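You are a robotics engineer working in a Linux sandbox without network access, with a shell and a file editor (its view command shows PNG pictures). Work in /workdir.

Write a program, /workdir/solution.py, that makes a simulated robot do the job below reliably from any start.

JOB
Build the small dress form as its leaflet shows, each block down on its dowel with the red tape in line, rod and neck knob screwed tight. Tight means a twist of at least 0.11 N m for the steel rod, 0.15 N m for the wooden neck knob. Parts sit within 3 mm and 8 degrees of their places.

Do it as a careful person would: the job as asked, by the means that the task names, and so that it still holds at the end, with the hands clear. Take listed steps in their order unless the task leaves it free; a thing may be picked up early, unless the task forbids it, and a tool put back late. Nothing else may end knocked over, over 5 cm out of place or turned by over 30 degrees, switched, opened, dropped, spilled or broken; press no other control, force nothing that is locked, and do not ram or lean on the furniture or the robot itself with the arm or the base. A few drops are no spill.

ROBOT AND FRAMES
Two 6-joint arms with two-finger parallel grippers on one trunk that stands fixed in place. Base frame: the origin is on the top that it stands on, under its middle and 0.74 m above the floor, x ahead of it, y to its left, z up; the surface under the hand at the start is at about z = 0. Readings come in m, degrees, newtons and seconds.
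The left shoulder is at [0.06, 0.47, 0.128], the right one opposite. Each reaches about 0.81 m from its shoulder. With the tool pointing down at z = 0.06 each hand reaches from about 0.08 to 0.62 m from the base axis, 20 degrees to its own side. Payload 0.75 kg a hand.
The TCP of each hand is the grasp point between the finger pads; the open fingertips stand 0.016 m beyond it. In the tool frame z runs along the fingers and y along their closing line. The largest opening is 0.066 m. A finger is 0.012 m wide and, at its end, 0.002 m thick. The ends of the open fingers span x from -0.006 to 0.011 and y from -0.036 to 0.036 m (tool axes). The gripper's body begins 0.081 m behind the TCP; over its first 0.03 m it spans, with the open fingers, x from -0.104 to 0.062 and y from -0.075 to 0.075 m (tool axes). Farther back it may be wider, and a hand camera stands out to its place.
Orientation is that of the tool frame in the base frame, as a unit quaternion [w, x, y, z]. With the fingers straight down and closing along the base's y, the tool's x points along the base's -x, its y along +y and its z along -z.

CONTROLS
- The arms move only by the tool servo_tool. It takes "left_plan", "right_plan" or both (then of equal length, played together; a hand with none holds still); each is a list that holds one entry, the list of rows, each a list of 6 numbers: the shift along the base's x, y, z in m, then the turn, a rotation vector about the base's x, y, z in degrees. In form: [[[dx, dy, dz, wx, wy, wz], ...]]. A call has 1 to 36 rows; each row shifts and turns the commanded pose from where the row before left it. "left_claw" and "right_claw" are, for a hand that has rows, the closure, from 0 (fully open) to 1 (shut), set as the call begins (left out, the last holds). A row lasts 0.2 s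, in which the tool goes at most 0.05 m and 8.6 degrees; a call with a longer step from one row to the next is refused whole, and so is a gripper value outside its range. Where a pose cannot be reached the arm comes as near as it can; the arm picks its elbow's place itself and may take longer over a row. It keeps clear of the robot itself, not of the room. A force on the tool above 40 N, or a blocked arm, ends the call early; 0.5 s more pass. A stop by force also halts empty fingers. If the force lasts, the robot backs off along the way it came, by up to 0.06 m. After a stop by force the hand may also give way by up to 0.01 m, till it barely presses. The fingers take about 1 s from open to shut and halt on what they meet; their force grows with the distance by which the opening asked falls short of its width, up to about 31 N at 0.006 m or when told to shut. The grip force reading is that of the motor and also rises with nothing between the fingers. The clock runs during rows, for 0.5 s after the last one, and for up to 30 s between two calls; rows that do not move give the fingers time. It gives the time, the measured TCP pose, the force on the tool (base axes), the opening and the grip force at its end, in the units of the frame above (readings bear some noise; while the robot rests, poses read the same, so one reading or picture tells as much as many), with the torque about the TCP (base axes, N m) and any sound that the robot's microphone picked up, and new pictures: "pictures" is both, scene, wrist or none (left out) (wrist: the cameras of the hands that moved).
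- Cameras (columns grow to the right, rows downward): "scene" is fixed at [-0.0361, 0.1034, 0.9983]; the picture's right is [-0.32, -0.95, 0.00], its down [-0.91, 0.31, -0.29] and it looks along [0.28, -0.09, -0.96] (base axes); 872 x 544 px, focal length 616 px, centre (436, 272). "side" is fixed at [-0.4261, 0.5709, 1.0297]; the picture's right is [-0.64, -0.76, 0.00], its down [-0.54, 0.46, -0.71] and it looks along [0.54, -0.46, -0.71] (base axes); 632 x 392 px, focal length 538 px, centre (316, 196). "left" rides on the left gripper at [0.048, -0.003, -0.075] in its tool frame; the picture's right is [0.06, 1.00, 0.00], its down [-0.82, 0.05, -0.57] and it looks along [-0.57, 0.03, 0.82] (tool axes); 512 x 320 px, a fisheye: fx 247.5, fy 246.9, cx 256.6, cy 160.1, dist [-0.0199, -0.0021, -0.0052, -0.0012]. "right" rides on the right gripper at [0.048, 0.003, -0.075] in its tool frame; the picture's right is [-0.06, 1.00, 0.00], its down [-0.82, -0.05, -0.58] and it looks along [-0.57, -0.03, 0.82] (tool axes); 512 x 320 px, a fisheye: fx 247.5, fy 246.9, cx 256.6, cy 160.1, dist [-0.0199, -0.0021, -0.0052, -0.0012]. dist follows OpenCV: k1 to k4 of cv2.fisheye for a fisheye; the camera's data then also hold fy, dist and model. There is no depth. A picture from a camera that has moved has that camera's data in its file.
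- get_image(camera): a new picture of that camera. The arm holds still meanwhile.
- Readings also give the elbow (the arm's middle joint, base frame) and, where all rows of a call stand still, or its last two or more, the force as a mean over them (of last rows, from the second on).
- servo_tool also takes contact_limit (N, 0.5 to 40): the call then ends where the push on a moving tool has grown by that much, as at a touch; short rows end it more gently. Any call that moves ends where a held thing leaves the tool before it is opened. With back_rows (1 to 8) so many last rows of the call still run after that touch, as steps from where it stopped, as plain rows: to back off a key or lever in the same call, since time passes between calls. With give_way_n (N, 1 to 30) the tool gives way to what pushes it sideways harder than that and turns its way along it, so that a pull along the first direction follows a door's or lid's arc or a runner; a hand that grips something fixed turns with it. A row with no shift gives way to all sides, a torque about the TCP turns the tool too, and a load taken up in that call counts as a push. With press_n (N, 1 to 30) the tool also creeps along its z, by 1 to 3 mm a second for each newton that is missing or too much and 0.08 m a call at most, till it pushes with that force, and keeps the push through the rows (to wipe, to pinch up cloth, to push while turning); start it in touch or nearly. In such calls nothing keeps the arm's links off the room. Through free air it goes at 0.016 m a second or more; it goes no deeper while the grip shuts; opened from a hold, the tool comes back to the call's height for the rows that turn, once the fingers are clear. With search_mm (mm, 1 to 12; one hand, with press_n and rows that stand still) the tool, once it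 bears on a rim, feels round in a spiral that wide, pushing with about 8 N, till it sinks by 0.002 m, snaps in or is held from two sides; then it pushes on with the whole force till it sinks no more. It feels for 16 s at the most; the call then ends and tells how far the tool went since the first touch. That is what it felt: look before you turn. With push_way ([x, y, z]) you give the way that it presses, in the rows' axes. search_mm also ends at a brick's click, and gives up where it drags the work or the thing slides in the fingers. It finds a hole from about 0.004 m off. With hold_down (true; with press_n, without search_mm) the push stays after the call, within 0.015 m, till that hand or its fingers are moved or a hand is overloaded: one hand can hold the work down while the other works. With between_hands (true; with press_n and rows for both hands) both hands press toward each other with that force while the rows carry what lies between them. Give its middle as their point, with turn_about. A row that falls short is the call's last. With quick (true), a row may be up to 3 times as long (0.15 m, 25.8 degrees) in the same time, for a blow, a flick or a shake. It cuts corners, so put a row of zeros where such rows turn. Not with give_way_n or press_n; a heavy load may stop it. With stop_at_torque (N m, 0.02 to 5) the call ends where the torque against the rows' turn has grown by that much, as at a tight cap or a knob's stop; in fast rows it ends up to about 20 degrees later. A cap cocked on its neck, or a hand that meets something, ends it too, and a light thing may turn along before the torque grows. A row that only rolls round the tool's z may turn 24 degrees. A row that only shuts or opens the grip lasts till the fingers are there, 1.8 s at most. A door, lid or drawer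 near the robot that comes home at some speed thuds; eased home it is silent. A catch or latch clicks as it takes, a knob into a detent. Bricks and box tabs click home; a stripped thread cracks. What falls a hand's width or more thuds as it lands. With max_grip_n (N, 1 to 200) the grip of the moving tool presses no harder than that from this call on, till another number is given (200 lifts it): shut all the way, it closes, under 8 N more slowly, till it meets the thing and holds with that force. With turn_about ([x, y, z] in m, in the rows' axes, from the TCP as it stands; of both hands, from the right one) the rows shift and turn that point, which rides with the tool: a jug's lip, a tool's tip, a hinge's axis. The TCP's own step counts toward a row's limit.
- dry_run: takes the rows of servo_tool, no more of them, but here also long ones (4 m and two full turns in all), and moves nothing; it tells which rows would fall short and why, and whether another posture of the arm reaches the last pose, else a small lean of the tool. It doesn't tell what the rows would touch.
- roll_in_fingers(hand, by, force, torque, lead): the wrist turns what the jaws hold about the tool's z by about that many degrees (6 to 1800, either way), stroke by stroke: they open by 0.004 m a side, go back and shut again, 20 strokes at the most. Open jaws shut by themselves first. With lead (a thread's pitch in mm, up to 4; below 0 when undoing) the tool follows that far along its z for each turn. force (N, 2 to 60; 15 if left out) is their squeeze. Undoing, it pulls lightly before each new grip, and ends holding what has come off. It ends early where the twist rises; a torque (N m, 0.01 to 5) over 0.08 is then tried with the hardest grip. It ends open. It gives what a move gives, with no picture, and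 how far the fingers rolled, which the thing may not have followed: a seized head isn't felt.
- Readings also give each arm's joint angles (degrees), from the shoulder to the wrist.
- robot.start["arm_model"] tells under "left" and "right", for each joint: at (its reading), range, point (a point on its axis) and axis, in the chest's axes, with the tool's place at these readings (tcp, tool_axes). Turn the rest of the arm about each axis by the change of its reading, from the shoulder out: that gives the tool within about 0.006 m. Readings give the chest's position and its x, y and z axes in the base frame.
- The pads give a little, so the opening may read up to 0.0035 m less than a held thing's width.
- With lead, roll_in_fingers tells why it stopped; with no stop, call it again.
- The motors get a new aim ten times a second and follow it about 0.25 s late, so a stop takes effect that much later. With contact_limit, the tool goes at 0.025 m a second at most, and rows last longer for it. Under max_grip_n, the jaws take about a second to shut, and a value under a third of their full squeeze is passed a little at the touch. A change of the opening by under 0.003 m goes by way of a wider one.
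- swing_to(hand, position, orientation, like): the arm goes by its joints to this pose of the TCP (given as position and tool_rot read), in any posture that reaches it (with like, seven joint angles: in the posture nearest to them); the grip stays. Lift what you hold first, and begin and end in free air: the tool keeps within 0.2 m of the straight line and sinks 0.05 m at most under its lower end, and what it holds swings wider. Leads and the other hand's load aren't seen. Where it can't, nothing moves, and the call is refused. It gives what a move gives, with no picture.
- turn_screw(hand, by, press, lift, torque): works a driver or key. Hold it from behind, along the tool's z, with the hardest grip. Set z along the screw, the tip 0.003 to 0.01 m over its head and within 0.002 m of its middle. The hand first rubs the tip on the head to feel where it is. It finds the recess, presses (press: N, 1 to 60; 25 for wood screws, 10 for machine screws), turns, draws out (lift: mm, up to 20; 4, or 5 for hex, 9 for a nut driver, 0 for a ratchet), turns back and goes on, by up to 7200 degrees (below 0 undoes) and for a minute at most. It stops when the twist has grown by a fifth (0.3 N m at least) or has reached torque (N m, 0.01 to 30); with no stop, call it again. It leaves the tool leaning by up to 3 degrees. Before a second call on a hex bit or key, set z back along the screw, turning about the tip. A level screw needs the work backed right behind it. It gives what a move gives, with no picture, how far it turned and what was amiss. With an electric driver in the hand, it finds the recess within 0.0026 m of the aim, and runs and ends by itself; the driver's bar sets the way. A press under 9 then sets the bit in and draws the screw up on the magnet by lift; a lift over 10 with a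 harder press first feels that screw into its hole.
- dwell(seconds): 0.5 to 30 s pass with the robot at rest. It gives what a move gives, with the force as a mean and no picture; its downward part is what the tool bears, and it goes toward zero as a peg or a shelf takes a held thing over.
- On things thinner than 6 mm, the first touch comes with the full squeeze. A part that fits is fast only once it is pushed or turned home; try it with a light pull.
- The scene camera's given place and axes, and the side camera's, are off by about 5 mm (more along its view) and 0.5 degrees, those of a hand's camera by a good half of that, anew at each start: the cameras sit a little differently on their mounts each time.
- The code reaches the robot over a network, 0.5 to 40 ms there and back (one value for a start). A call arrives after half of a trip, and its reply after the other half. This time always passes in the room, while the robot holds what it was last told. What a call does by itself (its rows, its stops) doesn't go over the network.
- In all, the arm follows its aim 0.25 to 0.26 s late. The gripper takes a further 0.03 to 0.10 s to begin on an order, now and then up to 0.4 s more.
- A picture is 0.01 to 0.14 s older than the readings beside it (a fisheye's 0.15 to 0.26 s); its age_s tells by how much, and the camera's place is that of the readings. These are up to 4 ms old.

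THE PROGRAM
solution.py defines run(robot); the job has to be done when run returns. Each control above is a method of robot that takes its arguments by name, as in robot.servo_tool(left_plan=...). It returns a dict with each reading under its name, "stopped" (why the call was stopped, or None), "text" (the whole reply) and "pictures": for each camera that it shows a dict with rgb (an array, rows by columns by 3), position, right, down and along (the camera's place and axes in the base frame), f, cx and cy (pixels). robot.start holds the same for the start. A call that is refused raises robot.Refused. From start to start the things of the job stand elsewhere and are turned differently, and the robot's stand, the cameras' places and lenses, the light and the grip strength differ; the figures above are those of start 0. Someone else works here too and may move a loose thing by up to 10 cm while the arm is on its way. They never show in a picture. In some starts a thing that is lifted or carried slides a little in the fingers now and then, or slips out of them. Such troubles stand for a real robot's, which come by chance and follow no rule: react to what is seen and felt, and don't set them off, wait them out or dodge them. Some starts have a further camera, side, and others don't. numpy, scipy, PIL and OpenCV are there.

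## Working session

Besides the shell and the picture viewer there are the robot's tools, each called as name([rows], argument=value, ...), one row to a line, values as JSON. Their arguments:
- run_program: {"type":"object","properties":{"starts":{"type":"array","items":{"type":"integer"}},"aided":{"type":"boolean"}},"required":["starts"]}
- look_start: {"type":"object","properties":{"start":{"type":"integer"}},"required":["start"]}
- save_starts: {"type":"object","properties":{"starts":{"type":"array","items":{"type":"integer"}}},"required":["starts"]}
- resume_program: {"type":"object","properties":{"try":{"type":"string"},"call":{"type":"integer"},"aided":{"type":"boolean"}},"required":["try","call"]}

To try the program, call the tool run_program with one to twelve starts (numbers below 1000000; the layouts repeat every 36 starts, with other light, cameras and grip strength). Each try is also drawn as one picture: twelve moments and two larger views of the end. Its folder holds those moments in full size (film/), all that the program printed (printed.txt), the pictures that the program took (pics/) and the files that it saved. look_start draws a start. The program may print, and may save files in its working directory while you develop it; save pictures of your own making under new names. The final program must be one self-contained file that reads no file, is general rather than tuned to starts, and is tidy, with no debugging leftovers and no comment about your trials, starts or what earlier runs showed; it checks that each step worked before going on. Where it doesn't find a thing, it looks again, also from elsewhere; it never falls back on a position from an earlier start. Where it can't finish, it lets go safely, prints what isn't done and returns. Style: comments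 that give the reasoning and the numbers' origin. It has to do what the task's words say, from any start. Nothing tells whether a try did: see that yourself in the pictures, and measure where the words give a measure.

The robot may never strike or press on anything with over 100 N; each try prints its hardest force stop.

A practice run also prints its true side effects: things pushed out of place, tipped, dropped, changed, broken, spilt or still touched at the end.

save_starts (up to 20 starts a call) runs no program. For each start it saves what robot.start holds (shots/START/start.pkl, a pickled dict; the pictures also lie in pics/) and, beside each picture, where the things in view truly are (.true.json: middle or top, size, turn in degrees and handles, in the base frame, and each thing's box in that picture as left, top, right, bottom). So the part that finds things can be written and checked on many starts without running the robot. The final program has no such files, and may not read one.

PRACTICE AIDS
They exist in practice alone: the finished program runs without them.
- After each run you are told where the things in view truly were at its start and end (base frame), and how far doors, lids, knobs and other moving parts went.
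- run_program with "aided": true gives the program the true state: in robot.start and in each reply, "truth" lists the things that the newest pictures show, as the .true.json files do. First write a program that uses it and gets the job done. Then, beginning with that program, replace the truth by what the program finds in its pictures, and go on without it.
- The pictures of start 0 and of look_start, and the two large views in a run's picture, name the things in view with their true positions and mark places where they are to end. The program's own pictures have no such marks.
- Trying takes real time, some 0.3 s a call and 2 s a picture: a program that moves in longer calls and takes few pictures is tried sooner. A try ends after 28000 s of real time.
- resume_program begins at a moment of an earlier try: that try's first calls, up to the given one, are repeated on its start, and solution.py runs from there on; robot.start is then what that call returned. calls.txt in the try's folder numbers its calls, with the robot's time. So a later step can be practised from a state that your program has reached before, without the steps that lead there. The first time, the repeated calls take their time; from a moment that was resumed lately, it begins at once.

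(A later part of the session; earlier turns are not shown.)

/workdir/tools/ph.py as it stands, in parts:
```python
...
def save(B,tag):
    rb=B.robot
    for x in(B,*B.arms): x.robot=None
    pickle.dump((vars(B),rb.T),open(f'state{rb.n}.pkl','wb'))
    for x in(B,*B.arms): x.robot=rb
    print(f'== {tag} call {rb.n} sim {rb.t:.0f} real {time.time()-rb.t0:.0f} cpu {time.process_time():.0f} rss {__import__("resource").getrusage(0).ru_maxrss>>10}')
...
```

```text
truly, at the start (base frame, m): dress form foot middle [0.285, 0.05, 0.017], turned 26.0 degrees; turned wooden riser middle [0.258, -0.145, 0.028], turned -76.0 degrees; hip block middle [0.376, 0.245, 0.035], turned -84.0 degrees; high hip block middle [0.207, 0.346, 0.032], turned -73.0 degrees; waist block middle [0.205, 0.245, 0.034], turned -78.0 degrees; bust block middle [0.385, 0.394, 0.039], turned 73.0 degrees; shoulder block middle [0.289, 0.243, 0.031], turned -87.0 degrees; neck piece middle [0.159, -0.078, 0.009], turned 48.0 degrees; steel rod middle [0.36, -0.215, 0.149], turned 90.0 degrees; wooden neck knob middle [0.137, -0.179, 0.015], turned 176.0 degrees; green t-shirt middle [0.532, 0.404, 0.029], its own corners (two of the hem, then the upper outer ends) [[0.552, 0.452, 0.002], [0.547, 0.386, 0.001], [0.553, 0.318, 0.001], [0.495, 0.469, 0.001]], the middle of its top edge [0.518, 0.349, 0.022], 20% lying open; stem board middle [0.29, -0.165, 0.012], turned -90.0 degrees; block board middle [0.29, 0.305, 0.006], turned -90.0 degrees; dress form leaflet middle [0.527, 0.036, 0.133], turned -89.0 degrees; purple shorts middle [0.364, 0.684, 0.022], its own corners (two of the hem, then the upper outer ends) [[0.341, 0.628, 0.002], [0.347, 0.737, 0.001], [0.37, 0.731, 0.015], [0.392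, 0.724, 0.001]], the middle of its top edge [0.349, 0.77, 0.024], 29% lying open; folded brown shorts middle [0.482, 0.381, 0.627], turned -91.0 degrees
truly, at the end (base frame, m): dress form foot middle [0.256, 0.108, 0.017], turned 23.0 degrees; turned wooden riser middle [0.256, 0.107, 0.063], turned -144.0 degrees; hip block middle [0.257, 0.109, 0.102], turned -19.0 degrees; high hip block middle [0.256, 0.109, 0.137], turned -18.0 degrees; waist block middle [0.256, 0.107, 0.17], turned -18.0 degrees; bust block middle [0.255, 0.105, 0.21], turned -19.0 degrees; shoulder block middle [0.256, 0.107, 0.248], turned -20.0 degrees; neck piece middle [0.256, 0.108, 0.276], turned 115.0 degrees; steel rod middle [0.256, 0.108, 0.159], turned -54.0 degrees; wooden neck knob middle [0.256, 0.108, 0.299], turned -67.0 degrees; folded brown shorts middle [0.482, 0.381, 0.627], turned -91.0 degrees; folded teal shorts middle [0.485, 0.379, 0.643], turned -89.0 degrees; green t-shirt middle [0.532, 0.404, 0.029], its own corners (two of the hem, then the upper outer ends) [[0.552, 0.452, 0.002], [0.547, 0.386, 0.001], [0.553, 0.318, 0.001], [0.495, 0.469, 0.001]], the middle of its top edge [0.518, 0.349, 0.022], 20% lying open; orange t-shirt middle [0.543, -0.293, 0.029], its own corners (two of the hem, then the upper outer ends) [[0.524, -0.341, 0.002], [0.529, -0.276, 0.001], [0.523, -0.208, 0.001], [0.581, -0.359, 0.001]], the middle of its top edge [0.558, -0.239, 0.022], 20% lying open; purple shorts middle [0.364, 0.684, 0.022], its own corners (two of the hem, then the upper outer ends) [[0.341, 0.628, 0.002], [0.347, 0.737, 0.001], [0.37, 0.731, 0.015], [0.392, 0.724, 0.001]], the middle of its top edge [0.349, 0.77, 0.024], 29% lying open; block board middle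 [0.29, 0.305, 0.006], turned -90.0 degrees
The rod is tightened with 0.26 N m.
hip block, attempt 1: the left arm stopped: stopped in row 29 (left hand): the held thing left the tool; the commanded pose is now the measured one
shoulder block, attempt 1: the left arm stopped: stopped in row 7 (left hand): the held thing left the tool; the commanded pose is now the measured one
The neck knob is tightened with 0.22 N m.
The dress form is built.

start 94: the program ran to its end; ended at 1716 s after 1004 calls; force stops 0; side effects: none; picture: runs/024_start94/film.png
truly, at the start (base frame, m): dress form foot middle [0.316, -0.045, 0.017], turned 138.0 degrees; turned wooden riser middle [0.467, -0.232, 0.028], turned -7.0 degrees; hip block middle [0.479, 0.153, 0.035], turned -84.0 degrees; high hip block middle [0.391, 0.275, 0.032], turned -98.0 degrees; waist block middle [0.349, 0.125, 0.034], turned -70.0 degrees; bust block middle [0.483, 0.323, 0.039], turned -77.0 degrees; shoulder block middle [0.295, 0.256, 0.031], turned -117.0 degrees; neck piece middle [0.356, -0.412, 0.009], turned -121.0 degrees; steel rod middle [0.46, -0.315, 0.149], turned 90.0 degrees; wooden neck knob middle [0.411, -0.392, 0.015], turned -152.0 degrees; block board middle [0.392, 0.213, 0.006], turned -90.0 degrees; stem board middle [0.39, -0.265, 0.012], turned -90.0 degrees; dress form leaflet middle [0.63, -0.041, 0.133], turned -90.0 degrees; green t-shirt middle [0.633, 0.304, 0.029], its own corners (two of the hem, then the upper outer ends) [[0.652, 0.352, 0.002], [0.647, 0.286, 0.001], [0.653, 0.218, 0.001], [0.595, 0.369, 0.001]], the middle of its top edge [0.618, 0.249, 0.022], 20% lying open
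truly, at the end (base frame, m): dress form foot middle [0.279, -0.116, 0.017], turned 133.0 degrees; turned wooden riser middle [0.279, -0.116, 0.063], turned 91.0 degrees; hip block middle [0.281, -0.115, 0.102], turned -77.0 degrees; high hip block middle [0.28, -0.116, 0.137], turned -76.0 degrees; waist block middle [0.279, -0.116, 0.17], turned -77.0 degrees; bust block middle [0.276, -0.116, 0.21], turned -77.0 degrees; shoulder block middle [0.278, -0.116, 0.248], turned -77.0 degrees; neck piece middle [0.28, -0.116, 0.276], turned 130.0 degrees; steel rod middle [0.279, -0.116, 0.159], turned -68.0 degrees; wooden neck knob middle [0.279, -0.116, 0.299], turned -134.0 degrees; folded blue t-shirt middle [0.605, -0.365, 0.63], turned -91.0 degrees; folded yellow t-shirt middle [0.595, -0.369, 0.651], turned -89.0 degrees; folded brown shorts middle [0.582, 0.281, 0.627], turned -91.0 degrees; purple shorts middle [0.464, 0.584, 0.022], its own corners (two of the hem, then the upper outer ends) [[0.441, 0.529, 0.002], [0.447, 0.637, 0.001], [0.47, 0.631, 0.015], [0.492, 0.624, 0.001]], the middle of its top edge [0.449, 0.67, 0.024], 29% lying open; folded teal shorts middle [0.585, 0.279, 0.643], turned -89.0 degrees; orange t-shirt middle [0.644, -0.393, 0.029], its own corners (two of the hem, then the upper outer ends) [[0.624, -0.441, 0.002], [0.629, -0.376, 0.001], [0.623, -0.308, 0.001], [0.681, -0.459, 0.001]], the middle of its top edge [0.658, -0.339, 0.022], 20% lying open
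rod, attempt 1: the form is not where it was
The rod is tightened with 0.19 N m.
waist block, attempt 1: the right arm stopped: stopped in row 9 (right hand): the held thing left the tool; the commanded pose is now the measured one
The neck knob is tightened with 0.22 N m.
The dress form is built.

start 95: the program ran to its end; ended at 1376 s after 857 calls; force stops 0; side effects: none; picture: runs/024_start95/film.png
truly, at the start (base frame, m): dress form foot middle [0.215, 0.0, 0.017], turned 37.0 degrees; turned wooden riser middle [0.234, -0.22, 0.028], turned -175.0 degrees; hip block middle [0.328, 0.207, 0.035], turned -83.0 degrees; high hip block middle [0.193, 0.318, 0.032], turned -71.0 degrees; waist block middle [0.097, 0.256, 0.028], turned -39.0 degrees; bust block middle [0.322, 0.328, 0.039], turned -93.0 degrees; shoulder block middle [0.24, 0.202, 0.031], turned -86.0 degrees; neck piece middle [0.072, -0.153, 0.009], turned -76.0 degrees; steel rod middle [0.306, -0.27, 0.149], turned 85.0 degrees; wooden neck knob middle [0.126, -0.209, 0.015], turned -108.0 degrees; dress form leaflet middle [0.475, 0.005, 0.133], turned -90.0 degrees; block board middle [0.24, 0.264, 0.006], turned -89.0 degrees; stem board middle [0.24, -0.214, 0.012], turned -95.0 degrees; green t-shirt middle [0.483, 0.354, 0.029], its own corners (two of the hem, then the upper outer ends) [[0.503, 0.402, 0.002], [0.497, 0.336, 0.001], [0.503, 0.268, 0.001], [0.445, 0.419, 0.001]], the middle of its top edge [0.468, 0.299, 0.022], 20% lying open; orange t-shirt middle [0.493, -0.344, 0.029], its own corners (two of the hem, then the upper outer ends) [[0.473, -0.392, 0.002], [0.479, -0.326, 0.001], [0.473, -0.258, 0.001], [0.531, -0.409, 0.001]], the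 middle of its top edge [0.508, -0.289, 0.022], 20% lying open
truly, at the end (base frame, m): dress form foot middle [0.183, -0.062, 0.017], turned 26.0 degrees; turned wooden riser middle [0.183, -0.062, 0.063], turned -163.0 degrees; hip block middle [0.182, -0.062, 0.102], turned 55.0 degrees; high hip block middle [0.182, -0.062, 0.137], turned 55.0 degrees; waist block middle [0.183, -0.062, 0.17], turned 55.0 degrees; bust block middle [0.186, -0.065, 0.21], turned 54.0 degrees; shoulder block middle [0.184, -0.063, 0.248], turned 55.0 degrees; neck piece middle [0.183, -0.062, 0.276], turned -82.0 degrees; steel rod middle [0.183, -0.062, 0.159], turned -73.0 degrees; wooden neck knob middle [0.183, -0.062, 0.299], turned 87.0 degrees; green t-shirt middle [0.483, 0.354, 0.029], its own corners (two of the hem, then the upper outer ends) [[0.503, 0.402, 0.002], [0.497, 0.336, 0.001], [0.503, 0.268, 0.001], [0.445, 0.419, 0.001]], the middle of its top edge [0.468, 0.299, 0.022], 20% lying open; orange t-shirt middle [0.493, -0.344, 0.029], its own corners (two of the hem, then the upper outer ends) [[0.473, -0.392, 0.002], [0.479, -0.326, 0.001], [0.473, -0.258, 0.001], [0.531, -0.409, 0.001]], the middle of its top edge [0.508, -0.289, 0.022], 20% lying open; purple shorts middle [0.315, 0.634, 0.022], its own corners (two of the hem, then the upper outer ends) [[0.292, 0.578, 0.002], [0.297, 0.687, 0.001], [0.32, 0.681, 0.015], [0.342, 0.673, 0.001]], the middle of its top edge [0.299, 0.72, 0.024], 29% lying open; block board middle [0.24, 0.263, 0.006], turned -89.0 degrees
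The rod is tightened with 0.23 N m.
The neck knob is tightened with 0.24 N m.
The dress form is built.

start 96: the program ran to its end; ended at 1422 s after 857 calls; force stops 0; side effects: none; picture: runs/024_start96/film.png
truly, at the start (base frame, m): dress form foot middle [0.235, 0.011, 0.017], turned -180.0 degrees; turned wooden riser middle [0.307, -0.17, 0.028], turned -46.0 degrees; hip block middle [0.326, 0.195, 0.035], turned -84.0 degrees; high hip block middle [0.218, 0.405, 0.027], turned -57.0 degrees; waist block middle [0.154, 0.244, 0.034], turned 121.0 degrees; bust block middle [0.322, 0.417, 0.027], turned 89.0 degrees; shoulder block middle [0.239, 0.193, 0.031], turned -87.0 degrees; neck piece middle [0.118, -0.264, 0.009], turned -156.0 degrees; steel rod middle [0.32, -0.273, 0.149], turned 85.0 degrees; wooden neck knob middle [0.064, -0.074, 0.015], turned 74.0 degrees; dress form leaflet middle [0.48, -0.022, 0.133], turned -89.0 degrees; block board middle [0.24, 0.255, 0.006], turned -90.0 degrees; green t-shirt middle [0.482, 0.354, 0.029], its own corners (two of the hem, then the upper outer ends) [[0.502, 0.402, 0.002], [0.497, 0.336, 0.001], [0.503, 0.268, 0.001], [0.445, 0.419, 0.001]], the middle of its top edge [0.468, 0.299, 0.022], 20% lying open; stem board middle [0.255, -0.217, 0.012], turned -95.0 degrees; orange t-shirt middle [0.493, -0.343, 0.029], its own corners (two of the hem, then the upper outer ends) [[0.474, -0.391, 0.002], [0.479, -0.326, 0.001], [0.473, -0.258, 0.001], [0.531, -0.409, 0.001]], the middle of its top edge [0.508, -0.289, 0.022], 20% lying open
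truly, at the end (base frame, m): dress form foot middle [0.191, -0.06, 0.017], turned 172.0 degrees; turned wooden riser middle [0.191, -0.06, 0.063], turned 73.0 degrees; hip block middle [0.192, -0.061, 0.102], turned -137.0 degrees; high hip block middle [0.192, -0.061, 0.137], turned -137.0 degrees; waist block middle [0.191, -0.06, 0.17], turned -136.0 degrees; bust block middle [0.188, -0.058, 0.21], turned -137.0 degrees; shoulder block middle [0.19, -0.059, 0.248], turned -137.0 degrees; neck piece middle [0.191, -0.061, 0.276], turned -23.0 degrees; steel rod middle [0.191, -0.06, 0.159], turned -56.0 degrees; wooden neck knob middle [0.191, -0.06, 0.299], turned -165.0 degrees; folded blue t-shirt middle [0.455, -0.315, 0.63], turned -91.0 degrees; folded yellow t-shirt middle [0.445, -0.32, 0.651], turned -89.0 degrees; green t-shirt middle [0.482, 0.354, 0.029], its own corners (two of the hem, then the upper outer ends) [[0.502, 0.402, 0.002], [0.497, 0.336, 0.001], [0.503, 0.268, 0.001], [0.445, 0.419, 0.001]], the middle of its top edge [0.468, 0.299, 0.022], 20% lying open; orange t-shirt middle [0.493, -0.343, 0.029], its own corners (two of the hem, then the upper outer ends) [[0.474, -0.391, 0.002], [0.479, -0.326, 0.001], [0.473, -0.258, 0.001], [0.531, -0.409, 0.001]], the middle of its top edge [0.508, -0.289, 0.022], 20% lying open; purple shorts middle [0.314, 0.634, 0.022], its own corners (two of the hem, then the upper outer ends) [[0.291, 0.578, 0.002], [0.297, 0.687, 0.001], [0.32, 0.681, 0.015], [0.342, 0.674, 0.001]], the middle of its top edge [0.299, 0.72, 0.024], 29% lying open; block board middle [0.24, 0.255, 0.006], turned -90.0 degrees
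The rod is tightened with 0.21 N m.
shoulder block, attempt 1: the shoulder block is not where it was expected
The neck knob is tightened with 0.26 N m.
The dress form is built.

start 97: the program ran to its end; ended at 1655 s after 984 calls; force stops 0; side effects: none; picture: runs/024_start97/film.png
truly, at the start (base frame, m): dress form foot middle [0.215, -0.064, 0.017], turned 64.0 degrees; turned wooden riser middle [0.103, -0.227, 0.016], turned -12.0 degrees; hip block middle [0.328, 0.194, 0.035], turned -87.0 degrees; high hip block middle [0.141, 0.264, 0.032], turned -14.0 degrees; waist block middle [0.104, 0.169, 0.03], turned 160.0 degrees; bust block middle [0.329, 0.352, 0.033], turned -87.0 degrees; shoulder block middle [0.23, 0.102, 0.031], turned 153.0 degrees; neck piece middle [0.344, -0.118, 0.009], turned -59.0 degrees; steel rod middle [0.322, -0.315, 0.149], turned 88.0 degrees; wooden neck knob middle [0.201, -0.411, 0.015], turned -32.0 degrees; block board middle [0.24, 0.205, 0.006], turned -90.0 degrees; dress form leaflet middle [0.478, -0.029, 0.133], turned -90.0 degrees; stem board middle [0.254, -0.262, 0.012], turned -92.0 degrees; green t-shirt middle [0.483, 0.304, 0.029], its own corners (two of the hem, then the upper outer ends) [[0.502, 0.352, 0.002], [0.497, 0.286, 0.001], [0.503, 0.218, 0.001], [0.445, 0.369, 0.001]], the middle of its top edge [0.468, 0.249, 0.022], 20% lying open; orange t-shirt middle [0.494, -0.393, 0.029], its own corners (two of the hem, then the upper outer ends) [[0.474, -0.441, 0.002], [0.479, -0.376, 0.001], [0.473, -0.308, 0.001], [0.531, -0.459, 0.001]], the middle of its top edge [0.508, -0.339, 0.022], 20% lying open; folded brown shorts middle [0.432, 0.281, 0.627], turned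 -91.0 degrees
truly, at the end (base frame, m): dress form foot middle [0.208, -0.083, 0.017], turned 65.0 degrees; turned wooden riser middle [0.207, -0.083, 0.063], turned 99.0 degrees; hip block middle [0.207, -0.083, 0.102], turned 63.0 degrees; high hip block middle [0.207, -0.082, 0.137], turned 64.0 degrees; waist block middle [0.207, -0.083, 0.17], turned 63.0 degrees; bust block middle [0.211, -0.085, 0.21], turned 63.0 degrees; shoulder block middle [0.209, -0.084, 0.248], turned 64.0 degrees; neck piece middle [0.208, -0.083, 0.276], turned -72.0 degrees; steel rod middle [0.208, -0.083, 0.159], turned 3.0 degrees; wooden neck knob middle [0.208, -0.083, 0.299], turned -25.0 degrees; folded brown shorts middle [0.432, 0.281, 0.627], turned -91.0 degrees; folded teal shorts middle [0.435, 0.279, 0.643], turned -89.0 degrees; orange t-shirt middle [0.494, -0.393, 0.029], its own corners (two of the hem, then the upper outer ends) [[0.474, -0.441, 0.002], [0.479, -0.376, 0.001], [0.473, -0.308, 0.001], [0.531, -0.459, 0.001]], the middle of its top edge [0.508, -0.339, 0.022], 20% lying open; purple shorts middle [0.314, 0.584, 0.022], its own corners (two of the hem, then the upper outer ends) [[0.291, 0.528, 0.002], [0.297, 0.637, 0.001], [0.32, 0.631, 0.015], [0.342, 0.624, 0.001]], the middle of its top edge [0.299, 0.67, 0.024], 29% lying open; green t-shirt middle [0.483, 0.304, 0.029], its own corners (two of the hem, then the upper outer ends) [[0.502, 0.352, 0.002], [0.497, 0.286, 0.001], [0.503, 0.218, 0.001], [0.445, 0.369, 0.001]], the middle of its top edge [0.468, 0.249, 0.022], 20% lying open; stem board middle [0.253, -0.263, 0.012], turned -92.0 degrees
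The rod is tightened with 0.28 N m.
hip block, attempt 1: the left arm stopped: stopped in row 10 (left hand): the held thing left the tool; the commanded pose is now the measured one
The neck knob is tightened with 0.24 N m.
The dress form is built.
```

```bash
cd /workdir; ls; ls runs | tail -15; ls runs/024_start84 runs/024_start84/film; cat runs/024_start84/printed.txt; ls runs/024_start84/pics | wc -l; wc -l src/*.py
```

```text
pics
runs
shots
solution.py
src
start0
tools
v
023_start66
023_start67
023_start71
024_start76
024_start79
024_start84
024_start85
024_start87
024_start88
024_start90
024_start92
024_start94
024_start95
024_start96
024_start97
runs/024_start84:
calls.txt
film
film.png
pics
printed.txt
solution.py

runs/024_start84/film:
00_0s.png
01_31s.png
02_58s.png
03_98s.png
04_126s.png
05_180s.png
06_220s.png
07_268s.png
08_318s.png
09_419s.png
10_514s.png
11_575s.png
Not done: rod, riser, hip block, high hip block, waist block, bust block, shoulder block, neck piece, neck knob (the rod is nowhere to be seen).
192
   151 src/a_geometry.py
   222 src/b_camera.py
   261 src/c_arm.py
   136 src/d_parts.py
   135 src/e_sight.py
   242 src/e_spot.py
   128 src/f_plan.py
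   382 src/g_bench.py
   512 src/h_build.py
  2169 total
```

View /workdir/runs/024_start84/film.png

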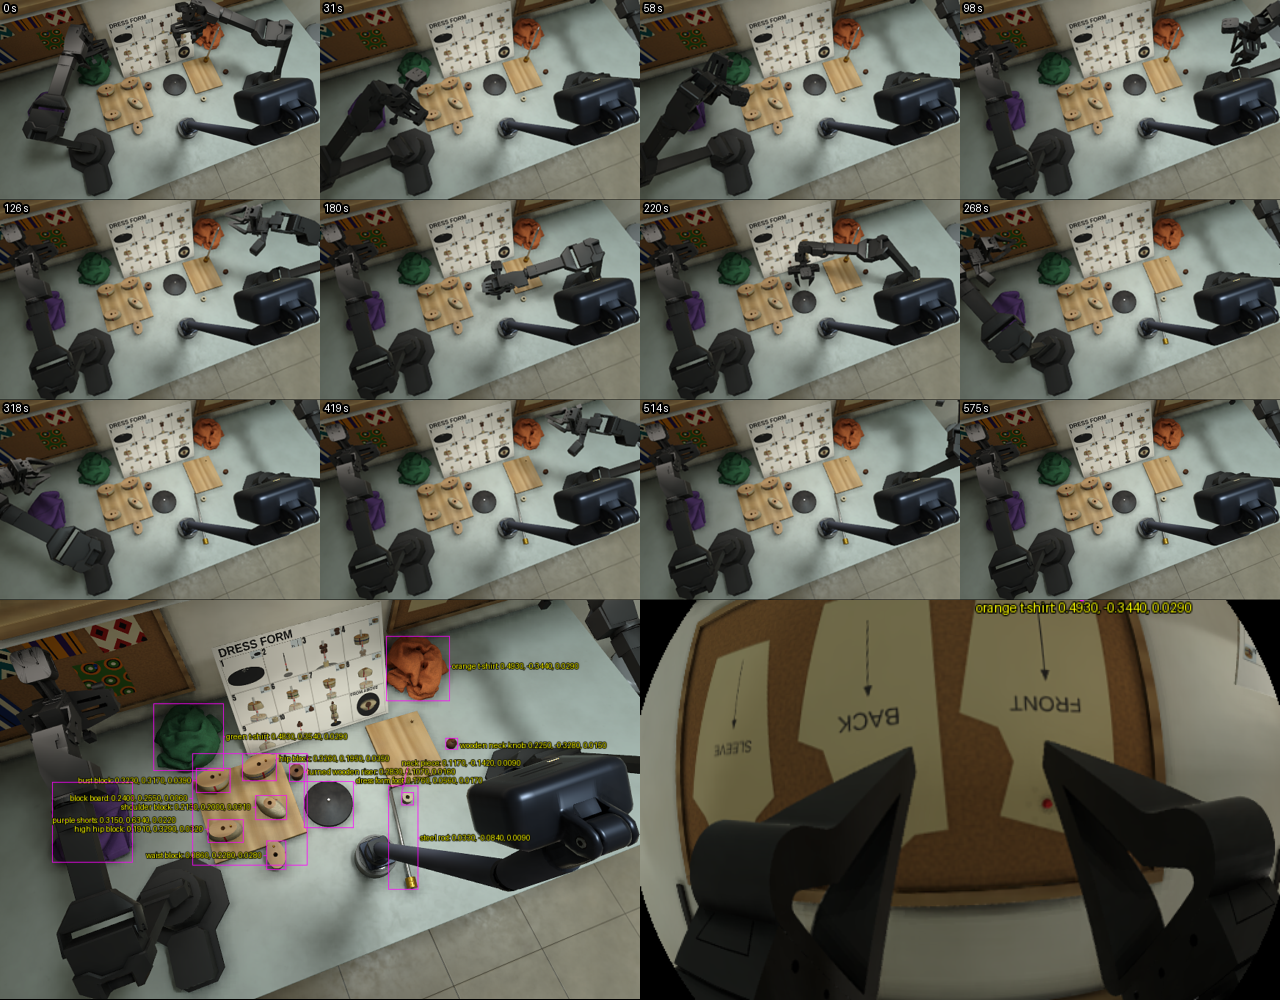

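```bash
cd /workdir; python3 -c "
from PIL import Image
ims=[Image.open('runs/024_start84/film/'+n) for n in ['04_126s.png','05_180s.png','06_220s.png','07_268s.png']]
print(ims[0].size)
w,h=ims[0].size
o=Image.new('RGB',(2*w,2*h))
for i,im in enumerate(ims): o.paste(im,((i%2)*w,(i//2)*h))
o.save('/tmp/m84.png')
"; awk '{print}' runs/024_start84/calls.txt | cut -c1-200 | sed -n 60,175p
```

```text
(640, 400)
60 112.5 s servo_tool
61 113.6 s dwell
62 113.6 s get_image
63 118.1 s servo_tool
64 119.2 s dwell
65 119.2 s get_image
66 123.1 s servo_tool
67 124.2 s dwell
68 124.2 s get_image
69 126.3 s servo_tool
70 127.4 s dwell
71 127.4 s get_image
72 133.9 s servo_tool
73 135.0 s dwell
74 135.0 s get_image
75 137.5 s servo_tool
76 138.6 s dwell
77 138.6 s get_image
78 142.7 s servo_tool
79 143.7 s dwell
80 143.8 s get_image
81 180.1 s servo_tool
82 181.1 s dwell
83 181.2 s get_image
84 185.2 s servo_tool
85 186.2 s dwell
86 186.2 s get_image
87 188.1 s servo_tool
88 193.4 s servo_tool
89 194.4 s dwell
90 194.5 s get_image
91 194.5 s get_image
92 196.3 s servo_tool
93 197.0 s servo_tool
94 197.7 s servo_tool
95 199.9 s servo_tool
96 204.6 s servo_tool
97 208.1 s servo_tool
98 208.8 s servo_tool
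99 210.8 s servo_tool
100 212.7 s servo_tool
101 216.5 s servo_tool
102 217.5 s dwell
103 217.5 s get_image
104 219.9 s servo_tool
105 220.9 s dwell
106 221.0 s get_image
107 224.8 s servo_tool
108 229.2 s servo_tool
109 230.2 s dwell
110 230.3 s get_image
111 230.3 s get_image
112 231.1 s servo_tool
113 231.8 s servo_tool
114 233.9 s servo_tool
115 235.3 s servo_tool
116 243.1 s servo_tool
117 245.2 s servo_tool
118 246.2 s dwell
119 246.2 s get_image
120 247.3 s servo_tool
121 248.0 s servo_tool
122 249.3 s servo_tool
123 250.1 s servo_tool
124 252.0 s servo_tool
125 252.7 s servo_tool
126 253.7 s dwell
127 253.8 s get_image
128 253.8 s get_image
129 260.4 s servo_tool
130 267.7 s servo_tool
131 268.7 s dwell
132 268.7 s get_image
133 274.9 s servo_tool
134 275.9 s dwell
135 275.9 s get_image
136 278.9 s servo_tool
137 279.9 s dwell
138 279.9 s get_image
139 284.0 s servo_tool
140 285.0 s dwell
141 285.0 s get_image
142 290.0 s servo_tool
143 294.5 s servo_tool
144 295.6 s dwell
145 295.6 s get_image
146 300.1 s servo_tool
147 301.1 s dwell
148 301.2 s get_image
149 309.6 s servo_tool
150 310.6 s dwell
151 310.6 s get_image
152 316.6 s servo_tool
153 317.6 s dwell
154 317.6 s get_image
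155 319.8 s servo_tool
156 320.8 s dwell
157 320.8 s get_image
158 323.8 s servo_tool
159 324.8 s dwell
160 324.8 s get_image
161 328.8 s servo_tool
162 329.8 s dwell
163 329.8 s get_image
164 333.4 s servo_tool
165 334.4 s dwell
166 334.4 s get_image
167 338.6 s servo_tool
168 339.6 s dwell
169 339.6 s get_image
170 344.3 s servo_tool
171 345.3 s dwell
172 345.4 s get_image
173 349.3 s servo_tool
174 350.3 s dwell
175 350.3 s get_image
```

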